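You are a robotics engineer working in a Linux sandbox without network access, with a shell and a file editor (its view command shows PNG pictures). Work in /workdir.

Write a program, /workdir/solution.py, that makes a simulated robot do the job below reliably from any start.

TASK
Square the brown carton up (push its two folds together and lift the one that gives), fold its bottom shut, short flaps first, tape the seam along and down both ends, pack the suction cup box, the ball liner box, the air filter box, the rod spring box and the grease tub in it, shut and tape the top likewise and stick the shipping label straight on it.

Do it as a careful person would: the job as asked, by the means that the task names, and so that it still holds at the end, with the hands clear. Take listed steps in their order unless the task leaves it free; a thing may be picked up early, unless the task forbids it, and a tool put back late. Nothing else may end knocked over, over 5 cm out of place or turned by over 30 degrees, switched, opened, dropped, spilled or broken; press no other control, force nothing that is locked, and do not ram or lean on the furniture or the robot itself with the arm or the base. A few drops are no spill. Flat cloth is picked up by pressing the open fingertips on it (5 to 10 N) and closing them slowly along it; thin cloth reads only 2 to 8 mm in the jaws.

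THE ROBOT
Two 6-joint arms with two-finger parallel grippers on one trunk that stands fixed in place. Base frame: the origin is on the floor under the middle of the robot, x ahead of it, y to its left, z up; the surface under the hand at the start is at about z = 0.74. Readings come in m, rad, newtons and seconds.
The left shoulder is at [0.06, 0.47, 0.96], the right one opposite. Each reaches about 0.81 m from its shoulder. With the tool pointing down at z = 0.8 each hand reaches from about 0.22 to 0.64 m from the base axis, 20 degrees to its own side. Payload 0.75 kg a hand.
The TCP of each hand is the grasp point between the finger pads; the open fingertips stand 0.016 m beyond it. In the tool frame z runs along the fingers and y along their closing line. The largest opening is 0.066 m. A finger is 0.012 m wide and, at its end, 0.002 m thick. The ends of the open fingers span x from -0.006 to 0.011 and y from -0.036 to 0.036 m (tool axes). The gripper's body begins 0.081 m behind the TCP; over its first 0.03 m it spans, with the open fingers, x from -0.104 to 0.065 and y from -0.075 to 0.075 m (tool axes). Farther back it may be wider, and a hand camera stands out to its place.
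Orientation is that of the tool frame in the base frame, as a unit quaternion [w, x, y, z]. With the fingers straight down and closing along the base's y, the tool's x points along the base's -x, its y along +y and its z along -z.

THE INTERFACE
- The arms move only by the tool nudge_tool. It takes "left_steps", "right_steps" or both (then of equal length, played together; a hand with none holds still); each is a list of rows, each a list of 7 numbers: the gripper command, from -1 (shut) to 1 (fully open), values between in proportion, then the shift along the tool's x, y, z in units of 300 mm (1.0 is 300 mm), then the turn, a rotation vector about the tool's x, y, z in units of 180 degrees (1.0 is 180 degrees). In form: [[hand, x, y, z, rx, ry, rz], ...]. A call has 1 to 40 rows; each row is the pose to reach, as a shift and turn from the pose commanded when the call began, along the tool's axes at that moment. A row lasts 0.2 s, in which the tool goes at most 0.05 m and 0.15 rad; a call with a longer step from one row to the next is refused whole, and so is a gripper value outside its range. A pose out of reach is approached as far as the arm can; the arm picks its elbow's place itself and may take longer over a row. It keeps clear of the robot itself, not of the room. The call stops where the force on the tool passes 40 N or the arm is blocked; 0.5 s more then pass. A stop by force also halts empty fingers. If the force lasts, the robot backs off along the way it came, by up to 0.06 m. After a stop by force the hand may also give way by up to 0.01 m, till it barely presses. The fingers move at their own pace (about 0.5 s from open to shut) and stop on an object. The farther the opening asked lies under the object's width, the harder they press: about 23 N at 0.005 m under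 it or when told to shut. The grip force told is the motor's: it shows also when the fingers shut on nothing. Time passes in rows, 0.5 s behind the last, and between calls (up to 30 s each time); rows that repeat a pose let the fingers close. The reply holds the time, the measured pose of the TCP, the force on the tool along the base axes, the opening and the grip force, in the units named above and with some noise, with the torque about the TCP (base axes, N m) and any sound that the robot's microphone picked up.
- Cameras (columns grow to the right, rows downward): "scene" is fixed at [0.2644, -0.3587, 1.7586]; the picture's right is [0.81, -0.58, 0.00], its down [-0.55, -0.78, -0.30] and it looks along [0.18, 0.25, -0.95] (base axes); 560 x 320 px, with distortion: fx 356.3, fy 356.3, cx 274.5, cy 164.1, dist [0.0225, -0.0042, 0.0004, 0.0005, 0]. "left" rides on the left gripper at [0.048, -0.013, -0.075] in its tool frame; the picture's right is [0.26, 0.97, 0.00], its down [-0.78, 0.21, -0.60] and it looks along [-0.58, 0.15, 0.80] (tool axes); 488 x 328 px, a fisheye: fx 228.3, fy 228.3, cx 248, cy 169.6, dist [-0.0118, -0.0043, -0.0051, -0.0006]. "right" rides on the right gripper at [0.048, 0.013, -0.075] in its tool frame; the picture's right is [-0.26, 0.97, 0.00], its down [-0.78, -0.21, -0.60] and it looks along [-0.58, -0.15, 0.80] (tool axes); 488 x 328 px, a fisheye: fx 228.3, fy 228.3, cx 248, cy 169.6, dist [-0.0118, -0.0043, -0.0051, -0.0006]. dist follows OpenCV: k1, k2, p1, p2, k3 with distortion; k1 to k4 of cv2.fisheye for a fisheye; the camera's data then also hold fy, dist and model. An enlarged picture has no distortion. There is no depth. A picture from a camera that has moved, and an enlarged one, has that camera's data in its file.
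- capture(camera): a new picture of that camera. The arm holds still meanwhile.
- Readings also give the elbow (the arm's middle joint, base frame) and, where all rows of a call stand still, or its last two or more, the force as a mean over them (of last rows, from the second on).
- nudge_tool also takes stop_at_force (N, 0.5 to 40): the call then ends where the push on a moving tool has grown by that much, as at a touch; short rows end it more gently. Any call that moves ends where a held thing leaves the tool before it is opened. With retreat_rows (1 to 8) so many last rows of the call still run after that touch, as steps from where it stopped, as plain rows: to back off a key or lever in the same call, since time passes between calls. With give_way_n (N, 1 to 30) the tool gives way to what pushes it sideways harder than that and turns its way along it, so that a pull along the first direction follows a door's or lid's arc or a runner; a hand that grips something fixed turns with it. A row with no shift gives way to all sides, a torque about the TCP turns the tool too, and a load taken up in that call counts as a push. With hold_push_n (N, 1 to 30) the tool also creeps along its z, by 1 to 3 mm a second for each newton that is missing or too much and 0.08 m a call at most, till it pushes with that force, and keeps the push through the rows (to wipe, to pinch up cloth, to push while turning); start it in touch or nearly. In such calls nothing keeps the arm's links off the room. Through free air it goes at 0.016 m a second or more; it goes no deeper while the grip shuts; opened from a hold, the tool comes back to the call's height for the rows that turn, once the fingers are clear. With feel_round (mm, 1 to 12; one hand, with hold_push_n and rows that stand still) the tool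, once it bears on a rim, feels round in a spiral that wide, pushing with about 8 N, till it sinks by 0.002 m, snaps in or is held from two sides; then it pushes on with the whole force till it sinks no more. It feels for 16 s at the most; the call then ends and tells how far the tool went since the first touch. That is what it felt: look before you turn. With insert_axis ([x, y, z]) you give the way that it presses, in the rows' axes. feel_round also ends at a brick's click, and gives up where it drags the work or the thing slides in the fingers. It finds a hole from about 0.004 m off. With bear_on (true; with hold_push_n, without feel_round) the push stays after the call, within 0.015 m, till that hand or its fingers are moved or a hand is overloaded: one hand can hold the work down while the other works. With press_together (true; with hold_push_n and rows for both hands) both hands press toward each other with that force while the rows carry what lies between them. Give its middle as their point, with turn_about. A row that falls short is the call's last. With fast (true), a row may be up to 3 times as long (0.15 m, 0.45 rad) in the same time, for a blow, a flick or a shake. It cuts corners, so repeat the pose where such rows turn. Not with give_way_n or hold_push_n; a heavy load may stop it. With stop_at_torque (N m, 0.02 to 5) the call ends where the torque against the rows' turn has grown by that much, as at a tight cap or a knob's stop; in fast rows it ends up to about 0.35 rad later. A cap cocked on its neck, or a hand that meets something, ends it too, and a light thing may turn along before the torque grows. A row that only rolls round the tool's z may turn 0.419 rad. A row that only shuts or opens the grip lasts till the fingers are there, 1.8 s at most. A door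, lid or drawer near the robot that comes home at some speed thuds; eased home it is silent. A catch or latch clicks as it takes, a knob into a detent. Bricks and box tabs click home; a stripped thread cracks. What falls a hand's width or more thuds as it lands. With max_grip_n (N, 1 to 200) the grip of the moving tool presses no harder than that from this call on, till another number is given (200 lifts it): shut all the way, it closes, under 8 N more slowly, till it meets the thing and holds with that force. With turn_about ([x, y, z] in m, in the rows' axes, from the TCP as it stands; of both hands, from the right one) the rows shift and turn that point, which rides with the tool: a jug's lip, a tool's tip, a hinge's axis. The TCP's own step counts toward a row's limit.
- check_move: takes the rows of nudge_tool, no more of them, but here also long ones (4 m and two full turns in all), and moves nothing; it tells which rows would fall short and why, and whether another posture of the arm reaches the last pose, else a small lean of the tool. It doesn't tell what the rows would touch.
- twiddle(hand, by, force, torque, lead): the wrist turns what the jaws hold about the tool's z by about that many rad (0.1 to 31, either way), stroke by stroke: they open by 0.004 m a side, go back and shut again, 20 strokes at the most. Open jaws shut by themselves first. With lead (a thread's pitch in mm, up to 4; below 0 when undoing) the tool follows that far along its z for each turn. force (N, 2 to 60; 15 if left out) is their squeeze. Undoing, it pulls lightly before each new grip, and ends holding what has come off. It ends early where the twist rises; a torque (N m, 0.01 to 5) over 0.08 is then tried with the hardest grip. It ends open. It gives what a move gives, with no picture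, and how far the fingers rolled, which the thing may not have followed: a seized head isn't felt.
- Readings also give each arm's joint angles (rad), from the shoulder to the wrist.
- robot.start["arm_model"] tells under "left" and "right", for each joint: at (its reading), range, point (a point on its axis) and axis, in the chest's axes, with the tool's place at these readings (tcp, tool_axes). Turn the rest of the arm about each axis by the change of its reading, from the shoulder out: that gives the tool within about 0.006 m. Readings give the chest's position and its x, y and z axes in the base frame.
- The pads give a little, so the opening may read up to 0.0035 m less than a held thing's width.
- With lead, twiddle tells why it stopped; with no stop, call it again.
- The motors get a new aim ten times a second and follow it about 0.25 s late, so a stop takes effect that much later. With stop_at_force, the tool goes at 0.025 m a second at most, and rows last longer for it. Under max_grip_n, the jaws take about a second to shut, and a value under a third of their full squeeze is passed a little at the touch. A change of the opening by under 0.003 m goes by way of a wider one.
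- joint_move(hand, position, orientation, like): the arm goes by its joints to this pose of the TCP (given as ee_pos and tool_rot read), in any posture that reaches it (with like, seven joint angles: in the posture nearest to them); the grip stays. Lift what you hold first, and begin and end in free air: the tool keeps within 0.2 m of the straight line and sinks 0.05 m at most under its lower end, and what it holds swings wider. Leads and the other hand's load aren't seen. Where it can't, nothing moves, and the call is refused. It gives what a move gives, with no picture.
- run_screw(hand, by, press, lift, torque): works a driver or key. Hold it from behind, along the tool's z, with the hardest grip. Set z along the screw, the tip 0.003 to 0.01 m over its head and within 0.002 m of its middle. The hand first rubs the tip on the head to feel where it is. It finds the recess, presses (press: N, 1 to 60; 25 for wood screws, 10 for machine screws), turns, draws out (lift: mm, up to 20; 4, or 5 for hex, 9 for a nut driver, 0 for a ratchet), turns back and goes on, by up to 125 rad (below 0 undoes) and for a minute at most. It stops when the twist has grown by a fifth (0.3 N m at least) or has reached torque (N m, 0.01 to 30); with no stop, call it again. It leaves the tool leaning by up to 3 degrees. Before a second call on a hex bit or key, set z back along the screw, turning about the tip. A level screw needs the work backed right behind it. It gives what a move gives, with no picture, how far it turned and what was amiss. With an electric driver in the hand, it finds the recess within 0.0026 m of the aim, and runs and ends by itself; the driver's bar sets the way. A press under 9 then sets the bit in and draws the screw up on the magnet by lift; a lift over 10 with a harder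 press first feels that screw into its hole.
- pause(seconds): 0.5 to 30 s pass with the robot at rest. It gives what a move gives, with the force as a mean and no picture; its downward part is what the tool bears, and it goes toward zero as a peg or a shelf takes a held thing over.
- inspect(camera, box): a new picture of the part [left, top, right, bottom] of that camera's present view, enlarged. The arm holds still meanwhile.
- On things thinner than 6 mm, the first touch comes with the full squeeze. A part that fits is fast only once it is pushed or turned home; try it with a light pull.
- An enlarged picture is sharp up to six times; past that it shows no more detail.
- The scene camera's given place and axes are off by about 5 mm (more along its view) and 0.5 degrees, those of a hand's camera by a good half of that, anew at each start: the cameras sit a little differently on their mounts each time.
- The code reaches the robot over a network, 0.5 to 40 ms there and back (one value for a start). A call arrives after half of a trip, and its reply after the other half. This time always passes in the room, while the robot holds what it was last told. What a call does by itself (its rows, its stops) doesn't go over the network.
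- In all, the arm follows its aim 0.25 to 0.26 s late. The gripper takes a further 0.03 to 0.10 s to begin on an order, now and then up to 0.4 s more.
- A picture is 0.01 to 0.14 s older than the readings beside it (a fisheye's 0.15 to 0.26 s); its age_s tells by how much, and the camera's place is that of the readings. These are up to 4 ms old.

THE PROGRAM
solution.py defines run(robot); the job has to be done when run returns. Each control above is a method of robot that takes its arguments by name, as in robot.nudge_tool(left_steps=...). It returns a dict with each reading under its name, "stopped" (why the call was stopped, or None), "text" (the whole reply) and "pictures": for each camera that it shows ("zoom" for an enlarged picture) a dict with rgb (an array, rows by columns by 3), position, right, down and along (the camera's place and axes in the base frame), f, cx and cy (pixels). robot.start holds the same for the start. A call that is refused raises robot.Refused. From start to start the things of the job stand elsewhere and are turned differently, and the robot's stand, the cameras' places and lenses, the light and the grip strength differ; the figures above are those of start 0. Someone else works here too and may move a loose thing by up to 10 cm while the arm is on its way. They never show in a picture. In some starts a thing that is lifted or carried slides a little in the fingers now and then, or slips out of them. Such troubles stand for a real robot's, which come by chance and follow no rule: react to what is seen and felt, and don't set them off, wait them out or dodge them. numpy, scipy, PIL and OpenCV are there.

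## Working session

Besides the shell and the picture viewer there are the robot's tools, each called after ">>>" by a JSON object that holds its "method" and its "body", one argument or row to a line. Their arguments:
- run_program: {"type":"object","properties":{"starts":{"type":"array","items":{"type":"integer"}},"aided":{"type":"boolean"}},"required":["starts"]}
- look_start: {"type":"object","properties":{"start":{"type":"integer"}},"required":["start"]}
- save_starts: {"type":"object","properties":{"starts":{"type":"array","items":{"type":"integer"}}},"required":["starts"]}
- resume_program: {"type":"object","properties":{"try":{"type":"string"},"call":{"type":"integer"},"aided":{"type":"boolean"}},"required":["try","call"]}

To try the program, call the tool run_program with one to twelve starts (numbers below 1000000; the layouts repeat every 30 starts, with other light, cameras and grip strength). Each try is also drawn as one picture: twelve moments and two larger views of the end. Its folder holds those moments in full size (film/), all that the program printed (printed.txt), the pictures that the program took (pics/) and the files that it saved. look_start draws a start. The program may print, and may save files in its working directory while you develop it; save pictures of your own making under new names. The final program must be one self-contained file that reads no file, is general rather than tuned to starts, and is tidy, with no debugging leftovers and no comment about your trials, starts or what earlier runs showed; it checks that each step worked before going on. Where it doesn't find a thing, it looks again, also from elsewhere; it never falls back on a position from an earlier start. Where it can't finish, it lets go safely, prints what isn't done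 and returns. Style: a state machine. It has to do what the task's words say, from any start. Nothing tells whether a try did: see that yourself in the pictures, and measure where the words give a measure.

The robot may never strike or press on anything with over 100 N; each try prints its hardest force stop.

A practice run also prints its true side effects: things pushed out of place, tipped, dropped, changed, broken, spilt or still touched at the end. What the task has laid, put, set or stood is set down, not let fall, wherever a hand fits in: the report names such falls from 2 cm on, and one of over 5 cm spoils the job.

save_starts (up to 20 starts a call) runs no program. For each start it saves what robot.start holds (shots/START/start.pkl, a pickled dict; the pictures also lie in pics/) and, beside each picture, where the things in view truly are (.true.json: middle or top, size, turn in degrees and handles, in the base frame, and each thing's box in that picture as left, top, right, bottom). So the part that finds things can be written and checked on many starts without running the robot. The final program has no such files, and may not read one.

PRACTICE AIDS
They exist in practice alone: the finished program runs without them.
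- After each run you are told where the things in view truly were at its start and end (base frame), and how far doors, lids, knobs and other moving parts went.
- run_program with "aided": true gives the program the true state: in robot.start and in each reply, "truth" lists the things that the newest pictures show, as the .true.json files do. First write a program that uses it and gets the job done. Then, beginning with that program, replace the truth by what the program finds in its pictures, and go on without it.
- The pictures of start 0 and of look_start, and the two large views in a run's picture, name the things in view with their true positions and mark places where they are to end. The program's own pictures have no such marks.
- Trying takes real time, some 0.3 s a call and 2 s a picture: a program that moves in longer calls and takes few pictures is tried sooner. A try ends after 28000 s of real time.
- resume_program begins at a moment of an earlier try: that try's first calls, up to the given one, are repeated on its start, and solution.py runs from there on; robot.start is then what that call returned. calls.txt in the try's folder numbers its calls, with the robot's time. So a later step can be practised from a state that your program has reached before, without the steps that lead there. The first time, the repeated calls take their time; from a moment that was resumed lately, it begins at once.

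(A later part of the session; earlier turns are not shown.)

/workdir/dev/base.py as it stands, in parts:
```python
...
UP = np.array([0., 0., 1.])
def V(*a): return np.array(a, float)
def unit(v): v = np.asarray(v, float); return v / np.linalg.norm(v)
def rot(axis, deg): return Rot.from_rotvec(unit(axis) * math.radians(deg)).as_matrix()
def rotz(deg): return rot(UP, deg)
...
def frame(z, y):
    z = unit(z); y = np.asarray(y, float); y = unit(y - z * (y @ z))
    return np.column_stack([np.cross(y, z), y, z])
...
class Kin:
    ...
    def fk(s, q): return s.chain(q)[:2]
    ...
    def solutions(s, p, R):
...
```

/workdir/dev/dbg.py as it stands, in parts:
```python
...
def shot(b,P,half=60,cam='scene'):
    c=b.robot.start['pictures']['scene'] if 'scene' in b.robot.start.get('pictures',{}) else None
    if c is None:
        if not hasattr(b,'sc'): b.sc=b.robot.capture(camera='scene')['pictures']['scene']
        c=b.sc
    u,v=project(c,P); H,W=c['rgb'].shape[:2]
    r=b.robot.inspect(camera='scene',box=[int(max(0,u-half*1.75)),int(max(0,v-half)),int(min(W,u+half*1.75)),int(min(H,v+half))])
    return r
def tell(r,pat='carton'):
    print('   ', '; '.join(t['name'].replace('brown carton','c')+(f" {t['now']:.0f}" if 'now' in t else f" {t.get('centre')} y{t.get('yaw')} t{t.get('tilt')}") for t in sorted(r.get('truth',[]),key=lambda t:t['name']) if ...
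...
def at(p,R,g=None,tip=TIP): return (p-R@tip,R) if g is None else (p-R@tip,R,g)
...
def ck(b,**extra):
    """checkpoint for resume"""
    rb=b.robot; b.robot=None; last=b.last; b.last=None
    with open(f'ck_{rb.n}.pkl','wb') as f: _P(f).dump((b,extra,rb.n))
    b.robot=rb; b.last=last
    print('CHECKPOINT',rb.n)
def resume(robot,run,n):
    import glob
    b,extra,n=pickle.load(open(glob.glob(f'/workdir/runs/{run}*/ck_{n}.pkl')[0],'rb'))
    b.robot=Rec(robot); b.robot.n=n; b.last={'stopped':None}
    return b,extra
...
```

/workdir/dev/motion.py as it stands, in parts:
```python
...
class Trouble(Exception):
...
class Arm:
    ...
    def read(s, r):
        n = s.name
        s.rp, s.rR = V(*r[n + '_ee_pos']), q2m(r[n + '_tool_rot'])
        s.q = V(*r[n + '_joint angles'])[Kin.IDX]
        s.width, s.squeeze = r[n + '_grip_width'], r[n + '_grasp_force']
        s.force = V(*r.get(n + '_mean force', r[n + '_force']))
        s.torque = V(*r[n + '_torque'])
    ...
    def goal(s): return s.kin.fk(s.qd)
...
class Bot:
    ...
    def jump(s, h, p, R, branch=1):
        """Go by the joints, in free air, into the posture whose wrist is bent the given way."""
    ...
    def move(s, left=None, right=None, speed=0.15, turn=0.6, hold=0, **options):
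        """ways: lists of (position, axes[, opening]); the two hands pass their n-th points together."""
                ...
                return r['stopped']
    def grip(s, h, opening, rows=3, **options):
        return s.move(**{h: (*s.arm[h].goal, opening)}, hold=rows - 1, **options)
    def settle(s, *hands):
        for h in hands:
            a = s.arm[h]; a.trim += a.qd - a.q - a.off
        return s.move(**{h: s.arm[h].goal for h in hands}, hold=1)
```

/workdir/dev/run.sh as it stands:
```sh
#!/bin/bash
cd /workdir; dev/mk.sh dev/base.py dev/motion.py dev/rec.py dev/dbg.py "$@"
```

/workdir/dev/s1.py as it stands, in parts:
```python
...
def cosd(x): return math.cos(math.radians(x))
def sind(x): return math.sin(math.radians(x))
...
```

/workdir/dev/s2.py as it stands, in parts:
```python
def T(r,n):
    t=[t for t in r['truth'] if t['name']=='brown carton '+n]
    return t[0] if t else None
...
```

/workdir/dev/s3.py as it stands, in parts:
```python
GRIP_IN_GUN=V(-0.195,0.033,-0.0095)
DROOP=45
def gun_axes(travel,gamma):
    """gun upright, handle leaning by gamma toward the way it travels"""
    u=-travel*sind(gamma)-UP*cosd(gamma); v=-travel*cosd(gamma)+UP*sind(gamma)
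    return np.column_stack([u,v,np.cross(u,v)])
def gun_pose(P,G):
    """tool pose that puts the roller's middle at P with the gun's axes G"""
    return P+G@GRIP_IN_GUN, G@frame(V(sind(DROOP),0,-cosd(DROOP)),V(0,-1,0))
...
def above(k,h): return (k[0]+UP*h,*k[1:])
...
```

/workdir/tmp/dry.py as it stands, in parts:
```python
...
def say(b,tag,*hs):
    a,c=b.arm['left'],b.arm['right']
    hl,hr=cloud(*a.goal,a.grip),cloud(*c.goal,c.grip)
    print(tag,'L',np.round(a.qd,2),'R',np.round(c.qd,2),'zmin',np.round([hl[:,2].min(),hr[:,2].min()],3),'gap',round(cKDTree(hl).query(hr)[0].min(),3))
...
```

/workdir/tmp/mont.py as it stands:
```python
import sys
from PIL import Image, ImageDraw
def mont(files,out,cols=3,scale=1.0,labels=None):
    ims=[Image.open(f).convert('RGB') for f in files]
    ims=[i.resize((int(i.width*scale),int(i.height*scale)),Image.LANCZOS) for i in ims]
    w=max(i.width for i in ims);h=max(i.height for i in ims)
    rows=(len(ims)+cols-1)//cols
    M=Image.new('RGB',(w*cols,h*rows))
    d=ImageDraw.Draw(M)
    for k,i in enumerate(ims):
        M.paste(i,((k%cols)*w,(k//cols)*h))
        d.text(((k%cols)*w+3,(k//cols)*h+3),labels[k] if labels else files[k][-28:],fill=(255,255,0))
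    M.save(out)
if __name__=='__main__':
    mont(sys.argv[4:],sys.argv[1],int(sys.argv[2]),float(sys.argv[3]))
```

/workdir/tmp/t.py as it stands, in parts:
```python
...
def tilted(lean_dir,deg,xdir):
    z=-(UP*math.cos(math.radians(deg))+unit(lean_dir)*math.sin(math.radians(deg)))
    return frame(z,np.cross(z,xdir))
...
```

View /workdir/tmp/a.png

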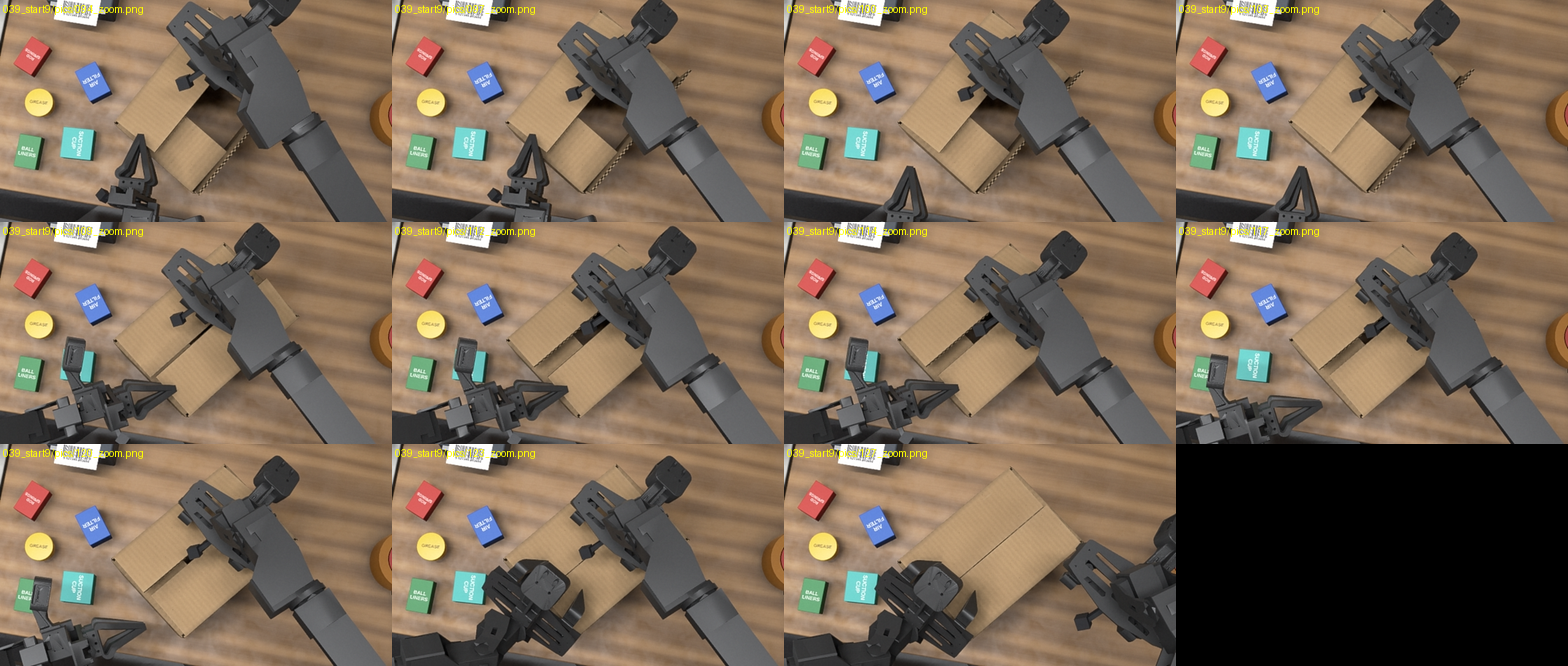

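```bash
cd /workdir
cat runs/033_start9/printed.txt | cut -c1-200; ls runs/033_start9/pics | tail -12; cat tmp/z.sh; cat tmp/k2.py | head -50
```

```text
[array([-0.1628,  0.3239,  2.2944,  0.1626,  0.3628,  2.6568]), array([-0.1628,  0.3239,  2.2944, -2.9789, -0.3628, -0.4848])]
#6 at r p [ 0.39  -0.513  0.767] err [-1.8  0.3 -2.1] [0.2 0.3 0. ] F [-1.  2.  2.] w 0.05 
#7 grip r p [ 0.39  -0.513  0.766] err [-1.9 -0.5 -2.5] [ 0.1  0.4 -0.2] F [-1.  0.  2.] w 0.0218 
27.7
   gun [([0.434, -0.486, 0.769], 10.0, 0, [0.74, 0.798])] in tool [ 0.048 -0.02   0.006] q [-0.16  0.32  2.31  0.15  0.34  2.68]
#11 arc30 r p [ 0.428 -0.508  0.86 ] err [-2.6 -1.4 -4.7] [-0.   0.8 -0.2] F [-5. -0. -4.] w 0.0218 
   gun [([0.472, -0.481, 0.839], 10.0, 30, [0.736, 0.941])] in tool [ 0.048 -0.019  0.02 ] q [-0.09  0.24  1.96 -0.01  0.93  2.89]
#15 arc50 r p [ 0.479 -0.498  0.905] err [-2.3 -0.8 -6.5] [-0.   1.1 -0.2] F [-7. -0. -5.] w 0.0218 
   gun [([0.518, -0.472, 0.873], 10.0, 45, [0.744, 1.002])] in tool [ 0.043 -0.019  0.031] q [-0.06  0.31  1.68 -0.01  1.15  2.92]
#19 arc70 r p [ 0.543 -0.488  0.931] err [-1.6 -1.6 -6.8] [-0.1  0.8 -0.1] F [-8. -0. -6.] w 0.0217 
   gun [([0.582, -0.461, 0.899], 10.0, 46, [0.768, 1.03])] in tool [ 0.044 -0.02   0.032] q [-0.03  0.48  1.31 -0.01  1.34  2.95]
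Traceback (most recent call last):
  File "solution.py", line 396, in run
    b.move(right=(p2+V(-0.08,0.03,0.1),R2),speed=0.08,hold=1); say(b,'up','right'); gun(b)
    ~~~~~~^^^^^^^^^^^^^^^^^^^^^^^^^^^^^^^^^^^^^^^^^^^^^^^^^^^
  File "solution.py", line 203, in move
    a.stick = kept; raise Trouble(f'{h} hand cannot reach {p}, {q2}')
                    ^^^^^^^^^^^^^^^^^^^^^^^^^^^^^^^^^^^^^^^^^^^^^^^^^
<run_path>.Trouble: right hand cannot reach [ 0.4644 -0.4561  1.038 ], None
018_zoom.json
018_zoom.png
019_right.json
019_right.png
020_left.json
020_left.png
023_zoom.json
023_zoom.png
024_right.json
024_right.png
025_left.json
025_left.png
#!/bin/bash
# montage of the last run's pictures: z.sh pattern cols scale
cd /workdir; d=$(ls -dt runs/*|head -1); rm -f tmp/a.png; python3 tmp/mont.py tmp/a.png ${2:-3} ${3:-1.0} $(ls $d/pics/*.png | grep -v 000_ | tail -${4:-12} | grep -E "${1:-zoom}")
import sys,pickle
sys.path.insert(0,'dev')
for f in ('base','motion','s1','s3'): exec(open(f'dev/{f}.py').read())
st=pickle.load(open('shots/9/start.pkl','rb'))
K={h:Kin(st['arm_model'][h],V(*st['chest position'])) for h in HANDS}
keys=np.array(((-0.14,0.875,10),(-0.131,0.93,12),(-0.06,0.94,20),(0,0.94,30),(0.06,0.94,40),(0.131,0.93,48),(0.131,0.865,48),(0.14,0.865,28)))
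keys=np.vstack([keys[i]+(keys[i+1]-keys[i])*f for i in range(len(keys)-1) for f in np.arange(0,1,0.125)]+[keys[-1]])
def gp(P,G,d,flip): return P+G@GRIP_IN_GUN, G@frame(V(sind(d),0,-cosd(d)),V(0,flip,0))
for d,flip in ((39,1),(39,-1),(15,1),(0,1),(65,1),(65,-1)):
 print('droop',d,'flip',flip)
 for cx in (0.36,0.40,0.44):
  for cy in (-0.04,-0.10,-0.16):
    out=[]
    for phi in (-60,-45,-30,-20,-10,0,15,30,45,60,90):
        t=rotz(-phi)@V(-1,0,0); c=V(cx,cy,0); best=None
        poses=[gp(c+t*al+UP*z,gun_axes(t,g),d,flip) for al,z,g in keys]
        for q in K['right'].solutions(*poses[0]):
            qs=[q]
            for p,R in poses[1:]:
                q2=K['right'].ik(p,R,qs[-1])
                if q2 is None or np.abs(q2-qs[-1]).max()>0.9: qs=None; break
                qs.append(q2)
            if qs is None: continue
            qs=np.array(qs); m=np.abs(qs[:,4]).min()
            best=f'{phi}:{"+" if q[4]>0 else "-"}{m:.2f}/e{qs[:,2].min():.1f}-{qs[:,2].max():.1f}'
        if best: out.append(best)
    if out: print(cx,cy,' '.join(out))
```

```bash
cd /workdir; python - <<'E'
import cv2,glob,numpy as np
fs=sorted(glob.glob('runs/033_start9/pics/*.png'))
z=[f for f in fs if 'zoom' in f]; r=[f for f in fs if 'right' in f]
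ims=[cv2.imread(f) for f in (z[0],z[-1],r[1],r[-1])]
ims=[cv2.resize(i,(int(i.shape[1]*420/i.shape[0]),420)) for i in ims]
w=max(ims[0].shape[1]+ims[1].shape[1],ims[2].shape[1]+ims[3].shape[1])
o=np.zeros((840,w,3),np.uint8); a=np.hstack(ims[:2]); b=np.hstack(ims[2:]); o[:420,:a.shape[1]]=a; o[420:,:b.shape[1]]=b
cv2.imwrite('tmp/a.png',o)
E
```

```text
(no output)
```

View /workdir/tmp/a.png

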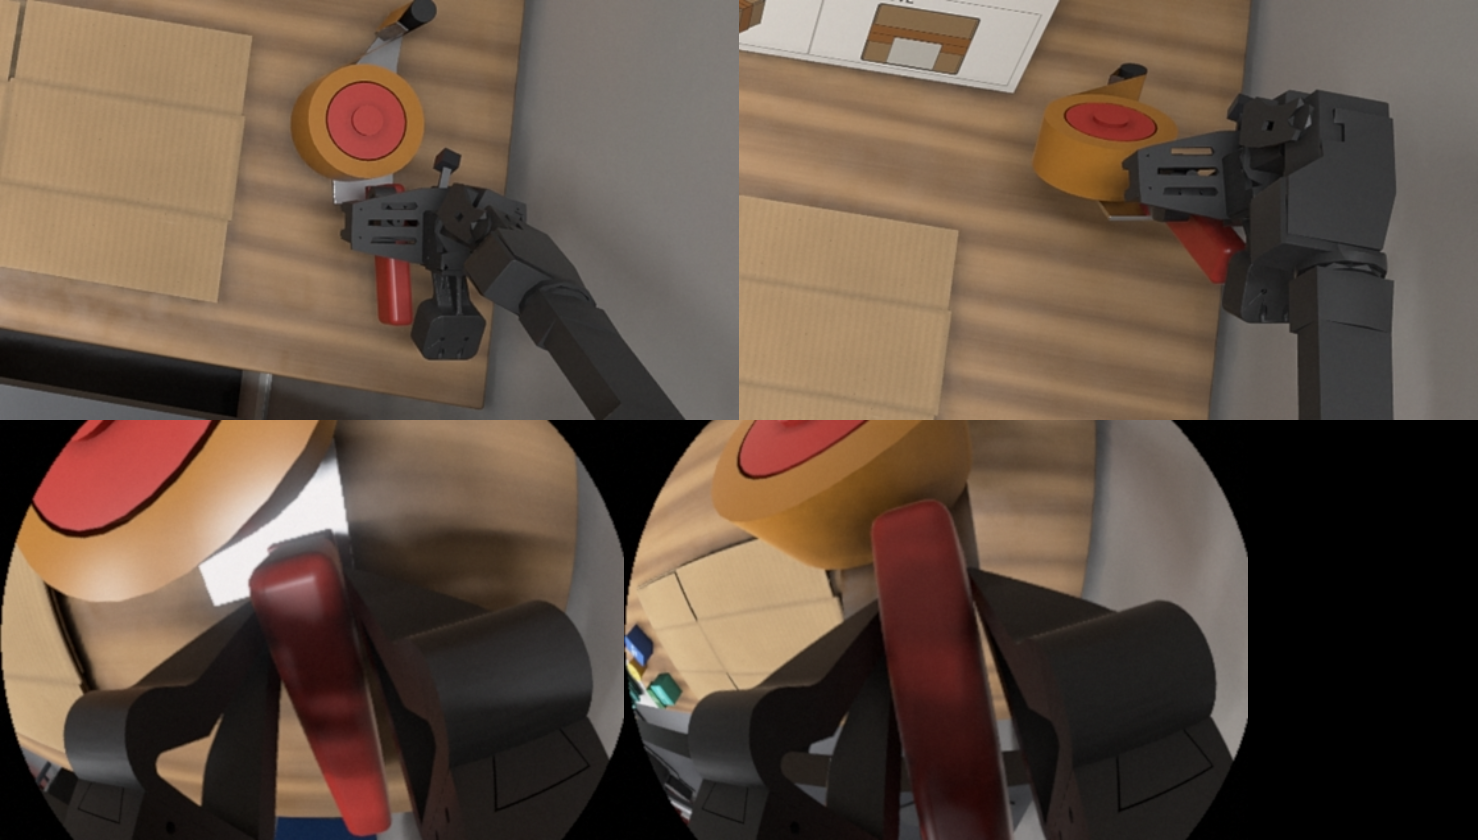

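```bash
cd /workdir; python - <<'E'
s=open('dev/motion.py').read()
s=s.replace('''    def grip(s, h, opening''','''    def glide(s, h, p, R, **options):
        """Go to a pose along the straight line in joint space, with the wrist bent as it is."""
        a = s.arm[h]
        found = [q for q in a.kin.solutions(p, R) if q[4] * a.qd[4] > 0]
        if not found: raise Trouble(f'{h} hand cannot reach {p}')
        n = max(1, math.ceil(np.abs(found[0] - a.qd).max() / 0.15))
        return s.move(**{h: [a.kin.fk(a.qd + (found[0] - a.qd) * k / n) for k in range(1, n + 1)]}, **options)
    def grip(s, h, opening''')
open('dev/motion.py','w').write(s)
E
cat > dev/e10.py <<'E'
def gun(b,half=70,cams=('left',)):
    p,R=b.arm['right'].pose
    rs=[shot(b,p+R[:,2]*0.08-UP*0.05,half)]+[b.robot.capture(camera=c) for c in cams]
    t=[t for x in rs for t in x['truth'] if 'gun' in t['name'] or 'tape' in t['name']]
    print('   gun',[(t['name'],t.get('centre'),t.get('yaw'),t.get('tilt'),t.get('foot_top_z')) for t in t[:2]],'in tool',np.round(R.T@(V(*t[0]['centre'])-p),3) if t else None,'T',b.arm['right'].torque)
    tell(rs[0],'inside')
def run(robot):
    b,x=resume(robot,'039',98)
    c,t=V(0.406,-0.111,0),rotz(-40)@V(-1,0,0); zc=0.924
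    G=V(0.434,-0.486,0.769); u=rotz(10)@V(1,0,0); v=np.cross(UP,u)
    RC=G+u*0.034+v*0.0077
    R=tilted(-u,10,u); p=RC-u*0.08-v*0.027; p[2]=0.769
    b.move(right=(V(0.33,-0.42,1.03),b.arm['right'].goal[1]))
    b.glide('right',p+UP*0.12,R)
    b.move(right=[(p+UP*0.08,R,0.05),(p+UP*0.02,R)]); b.move(right=(p,R),speed=0.04); b.settle('right'); say(b,'at','right')
    b.grip('right',0.0,4); say(b,'grip','right')
    F=RC+u*0.118-v*0.027; F[2]=0.743
    def arc(a): return (F+rot(v,a)@(p-F),rotz(a/4)@tilted(-u,max(0,10-a/3),u))
    b.move(right=[arc(a) for a in (10,20,30,40,50,60)],speed=0.08,hold=1); say(b,'arc','right')
    b.move(right=(V(0.42,-0.46,1.10),rotz(40)@tilted(-u,0,u)),speed=0.1); say(b,'up','right'); gun(b,cams=())
    def roller(al,z,g): return gun_pose(c+t*al+UP*(zc+z),gun_axes(t,g))
    b.glide('right',*roller(-0.17,0.06,10),turn=0.5); b.settle('right'); say(b,'hover','right'); gun(b,cams=('left','right'))
    b.robot.inspect(camera='left',box=[170,60,330,200])
    b.move(right=roller(-0.16,-0.035,8),speed=0.06,hold=1); b.settle('right'); say(b,'beside','right'); gun(b)
    ck(b,c=c,t=t)
E
dev/run.sh dev/s1.py dev/s2.py dev/s3.py dev/e10.py; python tmp/dry.py 2>&1 | grep -v '^\[' | tail -22
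```

```text
built
at L [ 1.25  0.55  1.45  2.31 -0.67 -1.89] R [-0.16  0.32  2.29  0.16  0.36  2.66] zmin [0.901 0.753] gap 0.351
grip L [ 1.25  0.55  1.45  2.31 -0.67 -1.89] R [-0.16  0.32  2.29  0.16  0.36  2.66] zmin [0.901 0.753] gap 0.351
arc L [ 1.25  0.55  1.45  2.31 -0.67 -1.89] R [-0.05  0.38  1.5   0.    1.27  2.66] zmin [0.901 0.911] gap 0.367
up L [ 1.25  0.55  1.45  2.31 -0.67 -1.89] R [ 0.03  0.01  1.43 -0.    1.71  2.3 ] zmin [0.901 1.084] gap 0.329
hover L [ 1.25  0.55  1.45  2.31 -0.67 -1.89] R [ 0.42  0.2   1.11  0.23  1.07 -0.56] zmin [0.901 1.165] gap 0.213
beside L [ 1.25  0.55  1.45  2.31 -0.67 -1.89] R [ 0.42  0.17  1.47  0.33  0.76 -0.67] zmin [0.901 1.07 ] gap 0.164
```

>>> {"method": "resume_program", "body": {
  "try": "039_start9",
  "call": 98,
  "aided": true
}}

```text
start 9: the program ran to its end; ended at 171 s after 19 calls; force stops 0; side effects: kit carton back bottom is still touched; kit carton front bottom is still touched; kit gun is still touched; picture: runs/040_start9/film.png
truly, at the start (base frame, m): suction cup box middle [0.324, 0.103, 0.76], turned -176.0 degrees; brown carton inside top [0.365, -0.095, 0.823], turned -90.0 degrees; ball liner box middle [0.295, 0.19, 0.755], turned -90.0 degrees; air filter box middle [0.44, 0.096, 0.76], turned 127.0 degrees; rod spring box middle [0.471, 0.218, 0.754], turned 67.0 degrees; grease tub middle [0.386, 0.185, 0.759], turned -86.0 degrees; shipping label middle [0.59, 0.14, 0.815], turned -90.0 degrees; brown carton front bottom flap middle [0.319, -0.095, 0.742], turned to 0.0 degrees (shut 90.0, open 0.0); brown carton left bottom flap middle [0.323, -0.06, 0.748], turned to 0.0 degrees (shut 90.0, open 0.0); brown carton back bottom flap middle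 [0.319, -0.255, 0.751], turned to 0.0 degrees (shut 90.0, open 0.0); brown carton left wall middle [0.41, -0.06, 0.748], turned to 2.0 degrees (shut 90.0, open 0.0); brown carton back wall middle [0.41, -0.255, 0.751], turned to 178.0 degrees (shut 90.0, open 0.0); brown carton left top flap middle [0.497, -0.06, 0.748], turned to 0.0 degrees (shut 90.0, open 0.0); brown carton front top flap middle [0.501, -0.095, 0.742], turned to 0.0 degrees (shut 90.0, open 0.0); brown carton back top flap middle [0.501, -0.255, 0.751], turned to 0.0 degrees (shut 90.0, open 0.0); folded teal t-shirt middle [0.386, 0.41, 0.791], turned -90.0 degrees
truly, at the end (base frame, m): brown carton middle [0.354, -0.174, 0.871], turned -40.0 degrees; suction cup box middle [0.324, 0.103, 0.76], turned -176.0 degrees; brown carton inside top [0.406, -0.111, 0.916], turned -40.0 degrees; ball liner box middle [0.295, 0.19, 0.755], turned -90.0 degrees; air filter box middle [0.44, 0.096, 0.76], turned 127.0 degrees; rod spring box middle [0.471, 0.218, 0.754], turned 67.0 degrees; grease tub middle [0.386, 0.185, 0.759], turned -86.0 degrees; shipping label middle [0.59, 0.14, 0.815], turned -90.0 degrees; brown carton left bottom flap middle [0.346, -0.06, 0.918], turned to 90.0 degrees (shut 90.0, open 0.0); red tape gun middle [0.553, -0.229, 1.037], turned -67.0 degrees; brown carton left wall middle [0.314, -0.035, 0.871], turned to 92.0 degrees (shut 90.0, open 0.0); brown carton back bottom flap middle [0.428, -0.076, 0.922], turned to 90.3 degrees (shut 90.0, open 0.0); brown carton front bottom flap middle [0.38, -0.143, 0.922], turned to 89.9 degrees (shut 90.0, open 0.0); brown carton back wall middle [0.454, -0.045, 0.871], turned to 88.0 degrees (shut 90.0, open 0.0); brown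 carton right bottom flap middle [0.461, -0.16, 0.918], turned to 90.0 degrees (shut 90.0, open 0.0); brown carton left top flap middle [0.314, -0.035, 0.784], turned to -0.0 degrees (shut 90.0, open 0.0)
truly, parts that move: brown carton front bottom flap turns from 90 (shut) to 0 (open) degrees: 0 at the start, -1.5 to 90.3 on the way, 89.9 at the end; brown carton left bottom flap turns from 90 (shut) to 0 (open) degrees: 0 at the start, 0 to 97.2 on the way, 90 at the end; brown carton back bottom flap turns from 90 (shut) to 0 (open) degrees: 0 at the start, -0.8 to 90.3 on the way, 90.3 at the end; brown carton left wall turns from 90 (shut) to 0 (open) degrees: 2 at the start, 2 to 92.2 on the way, 92 at the end; brown carton back wall turns from 90 (shut) to 0 (open) degrees: 178 at the start, 87.9 to 178 on the way, 88 at the end; brown carton left top flap turns from 90 (shut) to 0 (open) degrees: 0 at the start, 0 to 0 on the way, -0 at the end; brown carton front top flap turns from 90 (shut) to 0 (open) degrees: 0 at the start, 0 to 1 on the way, 1 at the end; brown carton back top flap turns from 90 (shut) to 0 (open) degrees: 0 at the start, 0 to 2.4 on the way, 0.1 at the end
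#103 at r p [ 0.391 -0.512  0.768] err [-0.9  1.1 -1. ] [0.2 0.1 0.3] F [-0. -0.  2.] w 0.0497 
#104 grip r p [ 0.392 -0.512  0.768] err [-0.3  0.5 -0.9] [-0.  -0.   0.4] F [-0.  0.  3.] w 0.0217 
#105 arc r p [ 0.509 -0.494  0.922] err [-3.2 -2.1 -5.1] [-0.1  0.8  0.3] F [-7.  0. -4.] w 0.0217 
#106 up r p [ 0.419 -0.463  1.094] err [-0.6 -3.3 -6.1] [-0.3  0.9 -0.2] F [ 0. -1. -6.] w 0.0217 
   gun [('red tape gun', [0.433, -0.421, 1.064], 50.0, 41, [0.941, 1.188])] in tool [ 0.041 -0.017  0.029] T [-0.2   0.05 -0.04]
    
#109 hover r p [ 0.543 -0.211  1.178] err [ 1.4  1.3 -3.4] [-0.2  0.3  0.1] F [-6. -3. -8.] w 0.0217 
   gun [('red tape gun', [0.558, -0.231, 1.133], -62.0, 86, [0.97, 1.296]), ('red tape gun', [0.558, -0.231, 1.133], -62.0, 86, [0.97, 1.296])] in tool [ 0.038 -0.017  0.031] T [ 0.07  0.18 -0.01]
    
#115 beside r p [ 0.54  -0.21   1.083] err [ 0.8  0.2 -3.5] [ 0.   0.3 -0.2] F [ 7.  3. -2.] w 0.0217 
   gun [('red tape gun', [0.553, -0.229, 1.037], -67.0, 86, [0.875, 1.199]), ('red tape gun', [0.553, -0.229, 1.037], -67.0, 86, [0.875, 1.199])] in tool [ 0.039 -0.016  0.03 ] T [0.08 0.18 0.09]
    
CHECKPOINT 117
```

```bash
cd /workdir; tmp/z.sh "zoom|left|right" 3 0.9 7
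```

```text
(no output)
```

View /workdir/tmp/a.png

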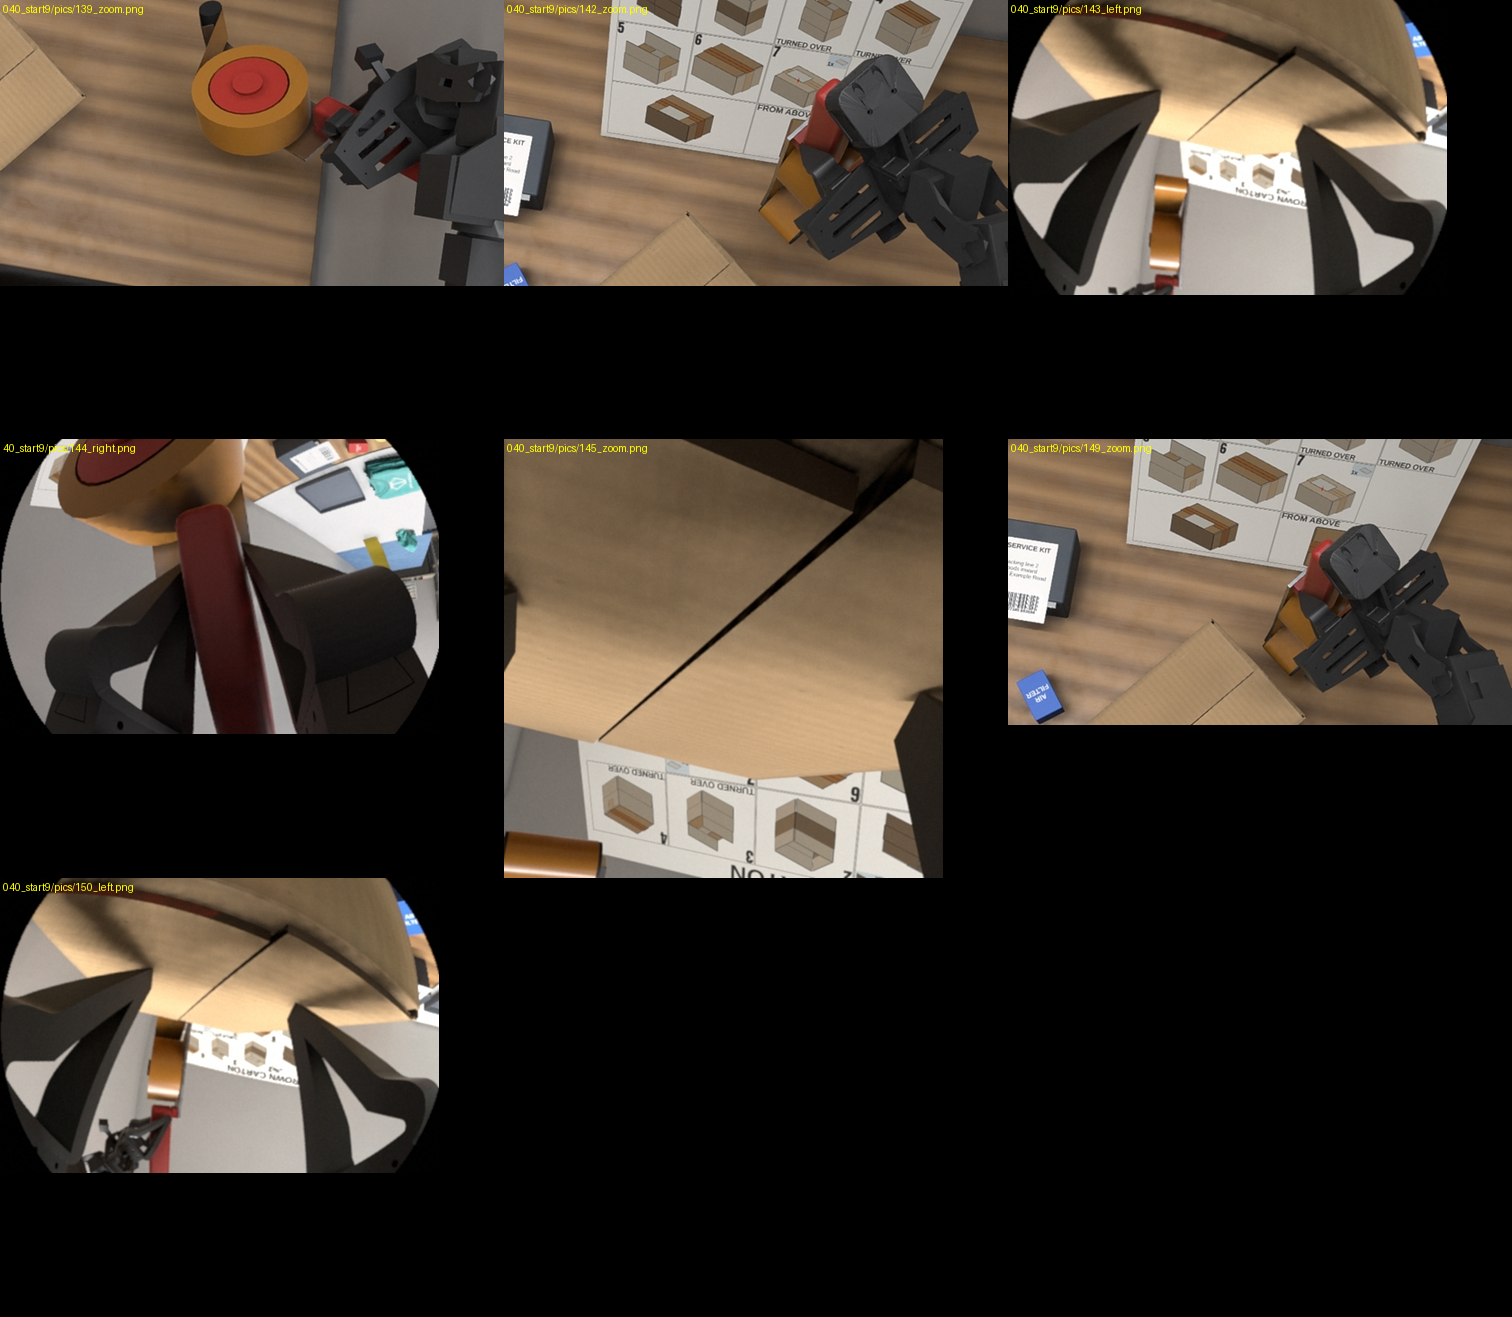

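```bash
cd /workdir; cat > dev/e11.py <<'E'
def gun(b,c,t,zc,half=60,cams=('left',),P=None):
    p,R=b.arm['right'].pose
    rs=[shot(b,c+UP*0.93 if P is None else P,half)]+[b.robot.capture(camera=k) for k in cams]
    g=[k for x in rs for k in x['truth'] if 'gun' in k['name']]
    o=[(k['name'],k.get('centre'),k.get('size')) for x in rs[:1] for k in x['truth'] if 'tape' in k['name'] and 'gun' not in k['name']]
    k=[k for x in rs for k in x['truth'] if k['name']=='brown carton inside']
    if k: print('   carton',k[0]['top'],k[0]['yaw'],o,end=' ')
    if g:
        g=g[0]; m=np.cross(t,UP); u=rotz(g['yaw'])@V(cosd(g['tilt']),0,-sind(g['tilt'])); v=unit(np.cross(-m,u))
        r=V(*g['centre'])+0.1415*u-0.0533*v-c
        print('   roller t,m,z',np.round(V(r@t,r@m,r[2]-zc)*1000),'gamma',round(math.degrees(math.asin(-u@t)),1),'side',round(math.degrees(math.asin(u@m)),1),'in tool',np.round(R.T@(V(*g['centre'])-p),3),'T',b.arm['right'].torque,b.last.get('sound'))
def run(robot):
    b,x=resume(robot,'040',117)
    c,t=x['c'],x['t']; zc=0.924; m=np.cross(t,UP)
    def roller(al,z,g): return gun_pose(c+t*al+UP*(zc+z),gun_axes(t,g))[0],gun_pose(c,gun_axes(t,g+4.4))[1]
    E,r=0.1185,0.0123
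    def go(tag,keys,speed=0.03,**k):
        b.move(right=[roller(*x) for x in keys],speed=speed,hold=1); say(b,tag,'right'); print(b.last['text'][-200:] if 'sound' in b.last['text'] else '',end=''); gun(b,c,t,zc,**k)
    go('wall',[(-E-r-0.012,-0.04,8),(-E-r+0.012,-0.04,8)],cams=())
    go('up',[(-E-r+0.012,-0.002,8)],cams=())
    go('edge',[(-E-(r-0.008)*cosd(a)+0.004*cosd(a),(r-0.008)*sind(a),8) for a in (30,60,90)]+[(-E+0.01,r-0.008,9)])
    go('top',[(-0.04,r-0.008,12)])
    ck(b,c=c,t=t)
E
dev/run.sh dev/s1.py dev/s2.py dev/s3.py dev/e11.py; python tmp/dry.py 2>&1 | grep -v '^\[' | tail -22
```

```text
built
wall L [ 1.25  0.55  1.45  2.31 -0.67 -1.89] R [ 0.54  0.1   1.58  0.15  0.66 -0.51] zmin [0.901 1.065] gap 0.12
up L [ 1.25  0.55  1.45  2.31 -0.67 -1.89] R [ 0.54  0.09  1.46  0.13  0.79 -0.48] zmin [0.901 1.103] gap 0.137
edge L [ 1.25  0.55  1.45  2.31 -0.67 -1.89] R [ 0.58  0.08  1.46  0.07  0.79 -0.42] zmin [0.901 1.109] gap 0.129
top L [ 1.25  0.55  1.45  2.31 -0.67 -1.89] R [ 0.8   0.02  1.54 -0.21  0.78 -0.1 ] zmin [0.901 1.109] gap 0.07
```

>>> {"method": "resume_program", "body": {
  "try": "040_start9",
  "call": 117,
  "aided": true
}}

```text
start 9: the program ran to its end; ended at 180 s after 10 calls; force stops 0; side effects: kit carton back bottom is still touched; kit carton front bottom is still touched; kit gun is still touched; picture: runs/041_start9/film.png
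truly, at the start (base frame, m): suction cup box middle [0.324, 0.103, 0.76], turned -176.0 degrees; brown carton inside top [0.365, -0.095, 0.823], turned -90.0 degrees; ball liner box middle [0.295, 0.19, 0.755], turned -90.0 degrees; air filter box middle [0.44, 0.096, 0.76], turned 127.0 degrees; rod spring box middle [0.471, 0.218, 0.754], turned 67.0 degrees; grease tub middle [0.386, 0.185, 0.759], turned -86.0 degrees; shipping label middle [0.59, 0.14, 0.815], turned -90.0 degrees; brown carton front bottom flap middle [0.319, -0.095, 0.742], turned to 0.0 degrees (shut 90.0, open 0.0); brown carton left bottom flap middle [0.323, -0.06, 0.748], turned to 0.0 degrees (shut 90.0, open 0.0); brown carton back bottom flap middle [0.319, -0.255, 0.751], turned to 0.0 degrees (shut 90.0, open 0.0); brown carton left wall middle [0.41, -0.06, 0.748], turned to 2.0 degrees (shut 90.0, open 0.0); brown carton back wall middle [0.41, -0.255, 0.751], turned to 178.0 degrees (shut 90.0, open 0.0); brown carton left top flap middle [0.497, -0.06, 0.748], turned to 0.0 degrees (shut 90.0, open 0.0); brown carton front top flap middle [0.501, -0.095, 0.742], turned to 0.0 degrees (shut 90.0, open 0.0); brown carton back top flap middle [0.501, -0.255, 0.751], turned to 0.0 degrees (shut 90.0, open 0.0); folded teal t-shirt middle [0.386, 0.41, 0.791], turned -90.0 degrees
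truly, at the end (base frame, m): brown carton middle [0.354, -0.174, 0.871], turned -40.0 degrees; suction cup box middle [0.324, 0.103, 0.76], turned -176.0 degrees; brown carton inside top [0.406, -0.111, 0.916], turned -40.0 degrees; ball liner box middle [0.295, 0.19, 0.755], turned -90.0 degrees; air filter box middle [0.44, 0.096, 0.76], turned 127.0 degrees; rod spring box middle [0.471, 0.218, 0.754], turned 67.0 degrees; grease tub middle [0.386, 0.185, 0.759], turned -86.0 degrees; shipping label middle [0.59, 0.14, 0.815], turned -90.0 degrees; brown carton left bottom flap middle [0.346, -0.06, 0.918], turned to 90.0 degrees (shut 90.0, open 0.0); red tape gun middle [0.457, -0.149, 1.086], turned -50.0 degrees; brown carton left wall middle [0.314, -0.035, 0.871], turned to 92.0 degrees (shut 90.0, open 0.0); brown carton back bottom flap middle [0.428, -0.076, 0.922], turned to 90.3 degrees (shut 90.0, open 0.0); brown carton front bottom flap middle [0.38, -0.143, 0.922], turned to 89.9 degrees (shut 90.0, open 0.0); brown carton back wall middle [0.454, -0.045, 0.871], turned to 88.0 degrees (shut 90.0, open 0.0); brown carton right bottom flap middle [0.461, -0.16, 0.918], turned to 90.0 degrees (shut 90.0, open 0.0); brown carton left top flap middle [0.314, -0.035, 0.784], turned to -0.0 degrees (shut 90.0, open 0.0)
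truly, parts that move: brown carton front bottom flap turns from 90 (shut) to 0 (open) degrees: 0 at the start, 0 to 90 on the way, 89.9 at the end; brown carton left bottom flap turns from 90 (shut) to 0 (open) degrees: 0 at the start, 0 to 90 on the way, 90 at the end; brown carton back bottom flap turns from 90 (shut) to 0 (open) degrees: 0 at the start, 0 to 90.3 on the way, 90.3 at the end; brown carton left wall turns from 90 (shut) to 0 (open) degrees: 2 at the start, 2 to 92 on the way, 92 at the end; brown carton back wall turns from 90 (shut) to 0 (open) degrees: 178 at the start, 88 to 178 on the way, 88 at the end; brown carton left top flap turns from 90 (shut) to 0 (open) degrees: 0 at the start, 0 to 0 on the way, -0 at the end; brown carton front top flap turns from 90 (shut) to 0 (open) degrees: 0 at the start, 0 to 1.2 on the way, 1.2 at the end; brown carton back top flap turns from 90 (shut) to 0 (open) degrees: 0 at the start, 0 to 0 on the way, 0 at the end
#118 wall r p [ 0.508 -0.186  1.078] err [ 0.2 -1.9 -3.5] [-0.1  0.3 -0.6] F [ 8.  4. -3.] w 0.0217 
   carton [0.406, -0.111, 0.916] -40.0 []    roller t,m,z [-109.   -2.  -35.] gamma 3.8 side -1.2 in tool [ 0.039 -0.017  0.03 ] T [0.04 0.2  0.05] None
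#120 up r p [ 0.508 -0.185  1.115] err [ 0.6 -1.1 -5.1] [-0.1  0.6 -0.6] F [ 1. -0. -8.] w 0.0217 
   carton [0.406, -0.111, 0.916] -40.0 []    roller t,m,z [-108.   -1.    1.] gamma 3.8 side -1.3 in tool [ 0.039 -0.017  0.03 ] T [0.2  0.03 0.02] None
#122 edge r p [ 0.499 -0.177  1.123] err [ 1.8 -2.4 -2.9] [-0.   0.5 -0.7] F [ 7.  4. -2.] w 0.0217 
   carton [0.406, -0.111, 0.916] -40.0 []    roller t,m,z [-98.  -0.  10.] gamma 3.8 side -1.2 in tool [ 0.039 -0.017  0.031] T [0.02 0.17 0.08] None
#125 top r p [ 0.438 -0.125  1.129] err [ 1.2 -1.1  2.7] [ 0.8 -0.4 -0.4] F [ 6.  5. -0.] w 0.0217 
   carton [0.406, -0.111, 0.916] -40.0 []    roller t,m,z [-18.   2.  18.] gamma 3.0 side -0.5 in tool [ 0.039 -0.017  0.03 ] T [0.17 0.02 0.07] None
CHECKPOINT 127
```

```bash
cd /workdir; tmp/z.sh "zoom|left|right" 3 1.0 6
```

```text
(no output)
```

View /workdir/tmp/a.png

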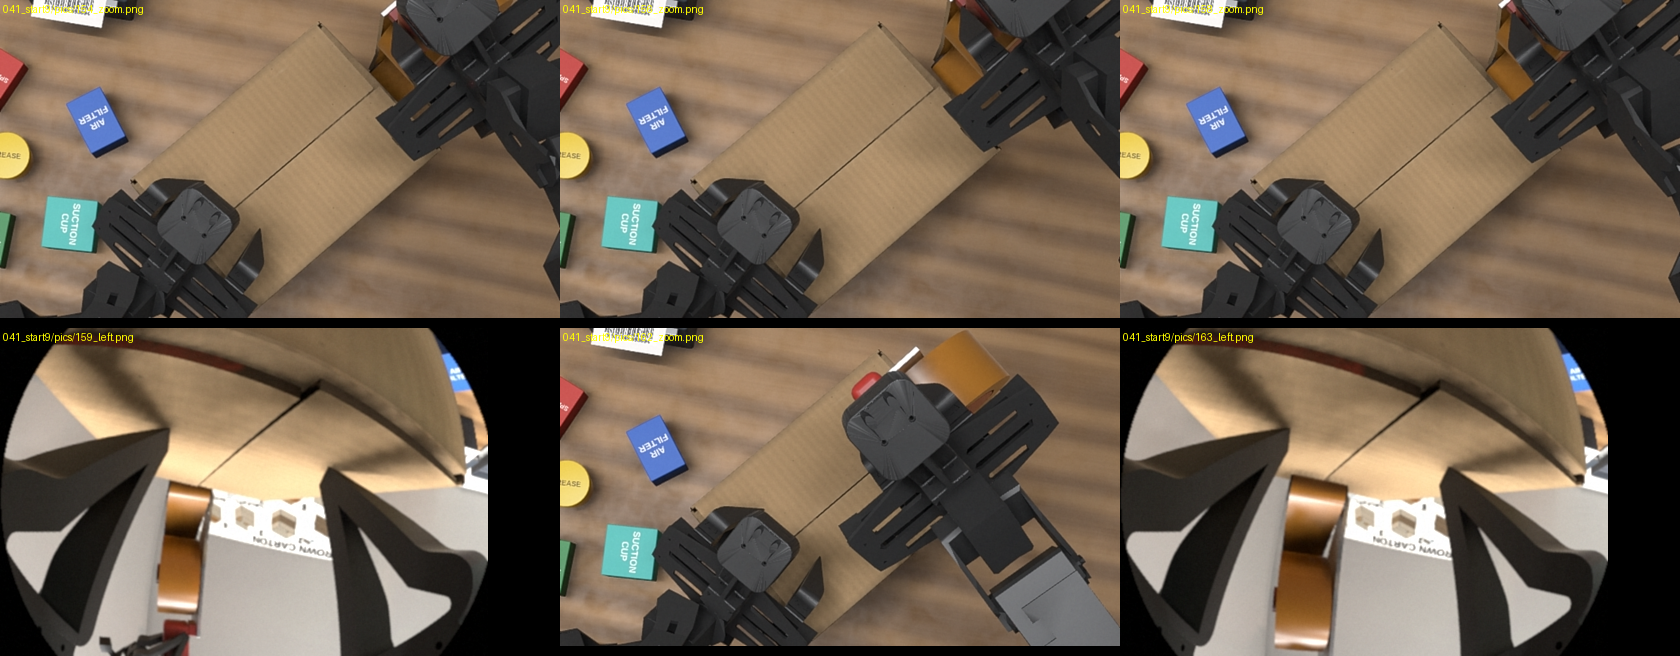

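```bash
cd /workdir; sed -i 's/^GRIP_IN_GUN=.*/GRIP_IN_GUN=V(-0.191,0.036,-0.003)/; s/^DROOP=45/DROOP=41/' dev/s3.py
cat > dev/e11.py <<'E'
def gun(b,c,t,zc,half=60,cams=('left',),P=None):
    p,R=b.arm['right'].pose
    rs=[shot(b,c+UP*0.93 if P is None else P,half)]+[b.robot.capture(camera=k) for k in cams]
    g=[k for x in rs for k in x['truth'] if 'gun' in k['name']]
    o=[(k['name'],k.get('centre'),k.get('size')) for x in rs[:1] for k in x['truth'] if 'tape' in k['name'] and 'gun' not in k['name']]
    k=[k for x in rs for k in x['truth'] if k['name']=='brown carton inside']
    if k: print('   carton',k[0]['top'],k[0]['yaw'],o,end=' ')
    m=np.cross(t,UP); G=R@frame(V(sind(DROOP),0,-cosd(DROOP)),V(0,-1,0)).T; r=p-G@GRIP_IN_GUN-c
    print('roller',np.round(V(r@t,r@m,r[2]-zc)*1000),end=' ')
    if g: g=g[0]; print('gun in tool',np.round(R.T@(V(*g['centre'])-p),3),g['yaw'],g['tilt'],g['foot_top_z'],'T',b.arm['right'].torque)
def run(robot):
    b,x=resume(robot,'040',117)
    c,t=x['c'],x['t']; zc=0.924; m=np.cross(t,UP)
    def roller(al,z,g): return gun_pose(c+t*al+UP*(zc+z),gun_axes(t,g))
    E,r=0.1185,0.0123
    def go(tag,keys,speed=0.03,**k):
        b.move(right=[roller(*x) for x in keys],speed=speed,hold=1); say(b,tag,'right'); print(b.last['text'][-200:] if 'sound' in b.last['text'] else '',end=''); gun(b,c,t,zc,**k)
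    go('wall',[(-E-r-0.012,-0.04,8),(-E-r+0.012,-0.04,8)],cams=())
    go('up',[(-E-r+0.012,-0.002,8)],cams=())
    go('edge',[(-E-(r-0.008)*cosd(a)+0.004*cosd(a),(r-0.008)*sind(a),8) for a in (30,60,90)]+[(-E+0.01,r-0.008,9)],cams=())
    go('top',[(-0.04,r-0.008,12)])
    ck(b,c=c,t=t)
    d=m*cosd(30)+t*sind(30); Rh=tilted(d,55,d)
    def hold(h): return at(c+t*0.02+m*0.055+UP*(zc+h),Rh,0.0)
    p,R=b.arm['left'].goal
    b.move(left=[(p+UP*0.04,R),(p+UP*0.07+t*0.05+m*0.12,R)],speed=0.08); gun(b,c,t,zc,cams=())
    b.jump('left',*above(hold(0.05),0.03)[:2]); b.move(left=hold(0.02)); b.move(left=hold(-0.02),speed=0.03,hold=1); say(b,'hold'); gun(b,c,t,zc)
    ck(b,c=c,t=t)
    go('top2',[(0.04,r-0.008,28)])
    go('top3',[(E-0.005,r-0.008,46)])
    ck(b,c=c,t=t)
E
dev/run.sh dev/s1.py dev/s2.py dev/s3.py dev/e11.py; python tmp/dry.py 2>&1 | grep -v '^\[' | tail -22
```

```text
built
wall L [ 1.25  0.55  1.45  2.31 -0.67 -1.89] R [ 0.48  0.07  1.65  0.37  0.6  -0.67] zmin [0.901 1.061] gap 0.128
up L [ 1.25  0.55  1.45  2.31 -0.67 -1.89] R [ 0.48  0.06  1.54  0.31  0.72 -0.6 ] zmin [0.901 1.099] gap 0.143
edge L [ 1.25  0.55  1.45  2.31 -0.67 -1.89] R [ 0.52  0.04  1.55  0.25  0.71 -0.54] zmin [0.901 1.106] gap 0.135
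top L [ 1.25  0.55  1.45  2.31 -0.67 -1.89] R [ 0.75 -0.02  1.63 -0.07  0.66 -0.18] zmin [0.901 1.106] gap 0.076
hold L [ 0.73  0.76  1.16  1.06  0.92 -1.57] R [ 0.75 -0.02  1.63 -0.07  0.66 -0.18] zmin [0.901 1.106] gap 0.096
top2 L [ 0.73  0.76  1.16  1.06  0.92 -1.57] R [ 1.22  0.04  1.62 -0.81  0.85  0.47] zmin [0.901 1.098] gap 0.072
top3 L [ 0.73  0.76  1.16  1.06  0.92 -1.57] R [ 1.56  0.34  1.39 -1.12  1.21  0.62] zmin [0.901 1.056] gap 0.146
```

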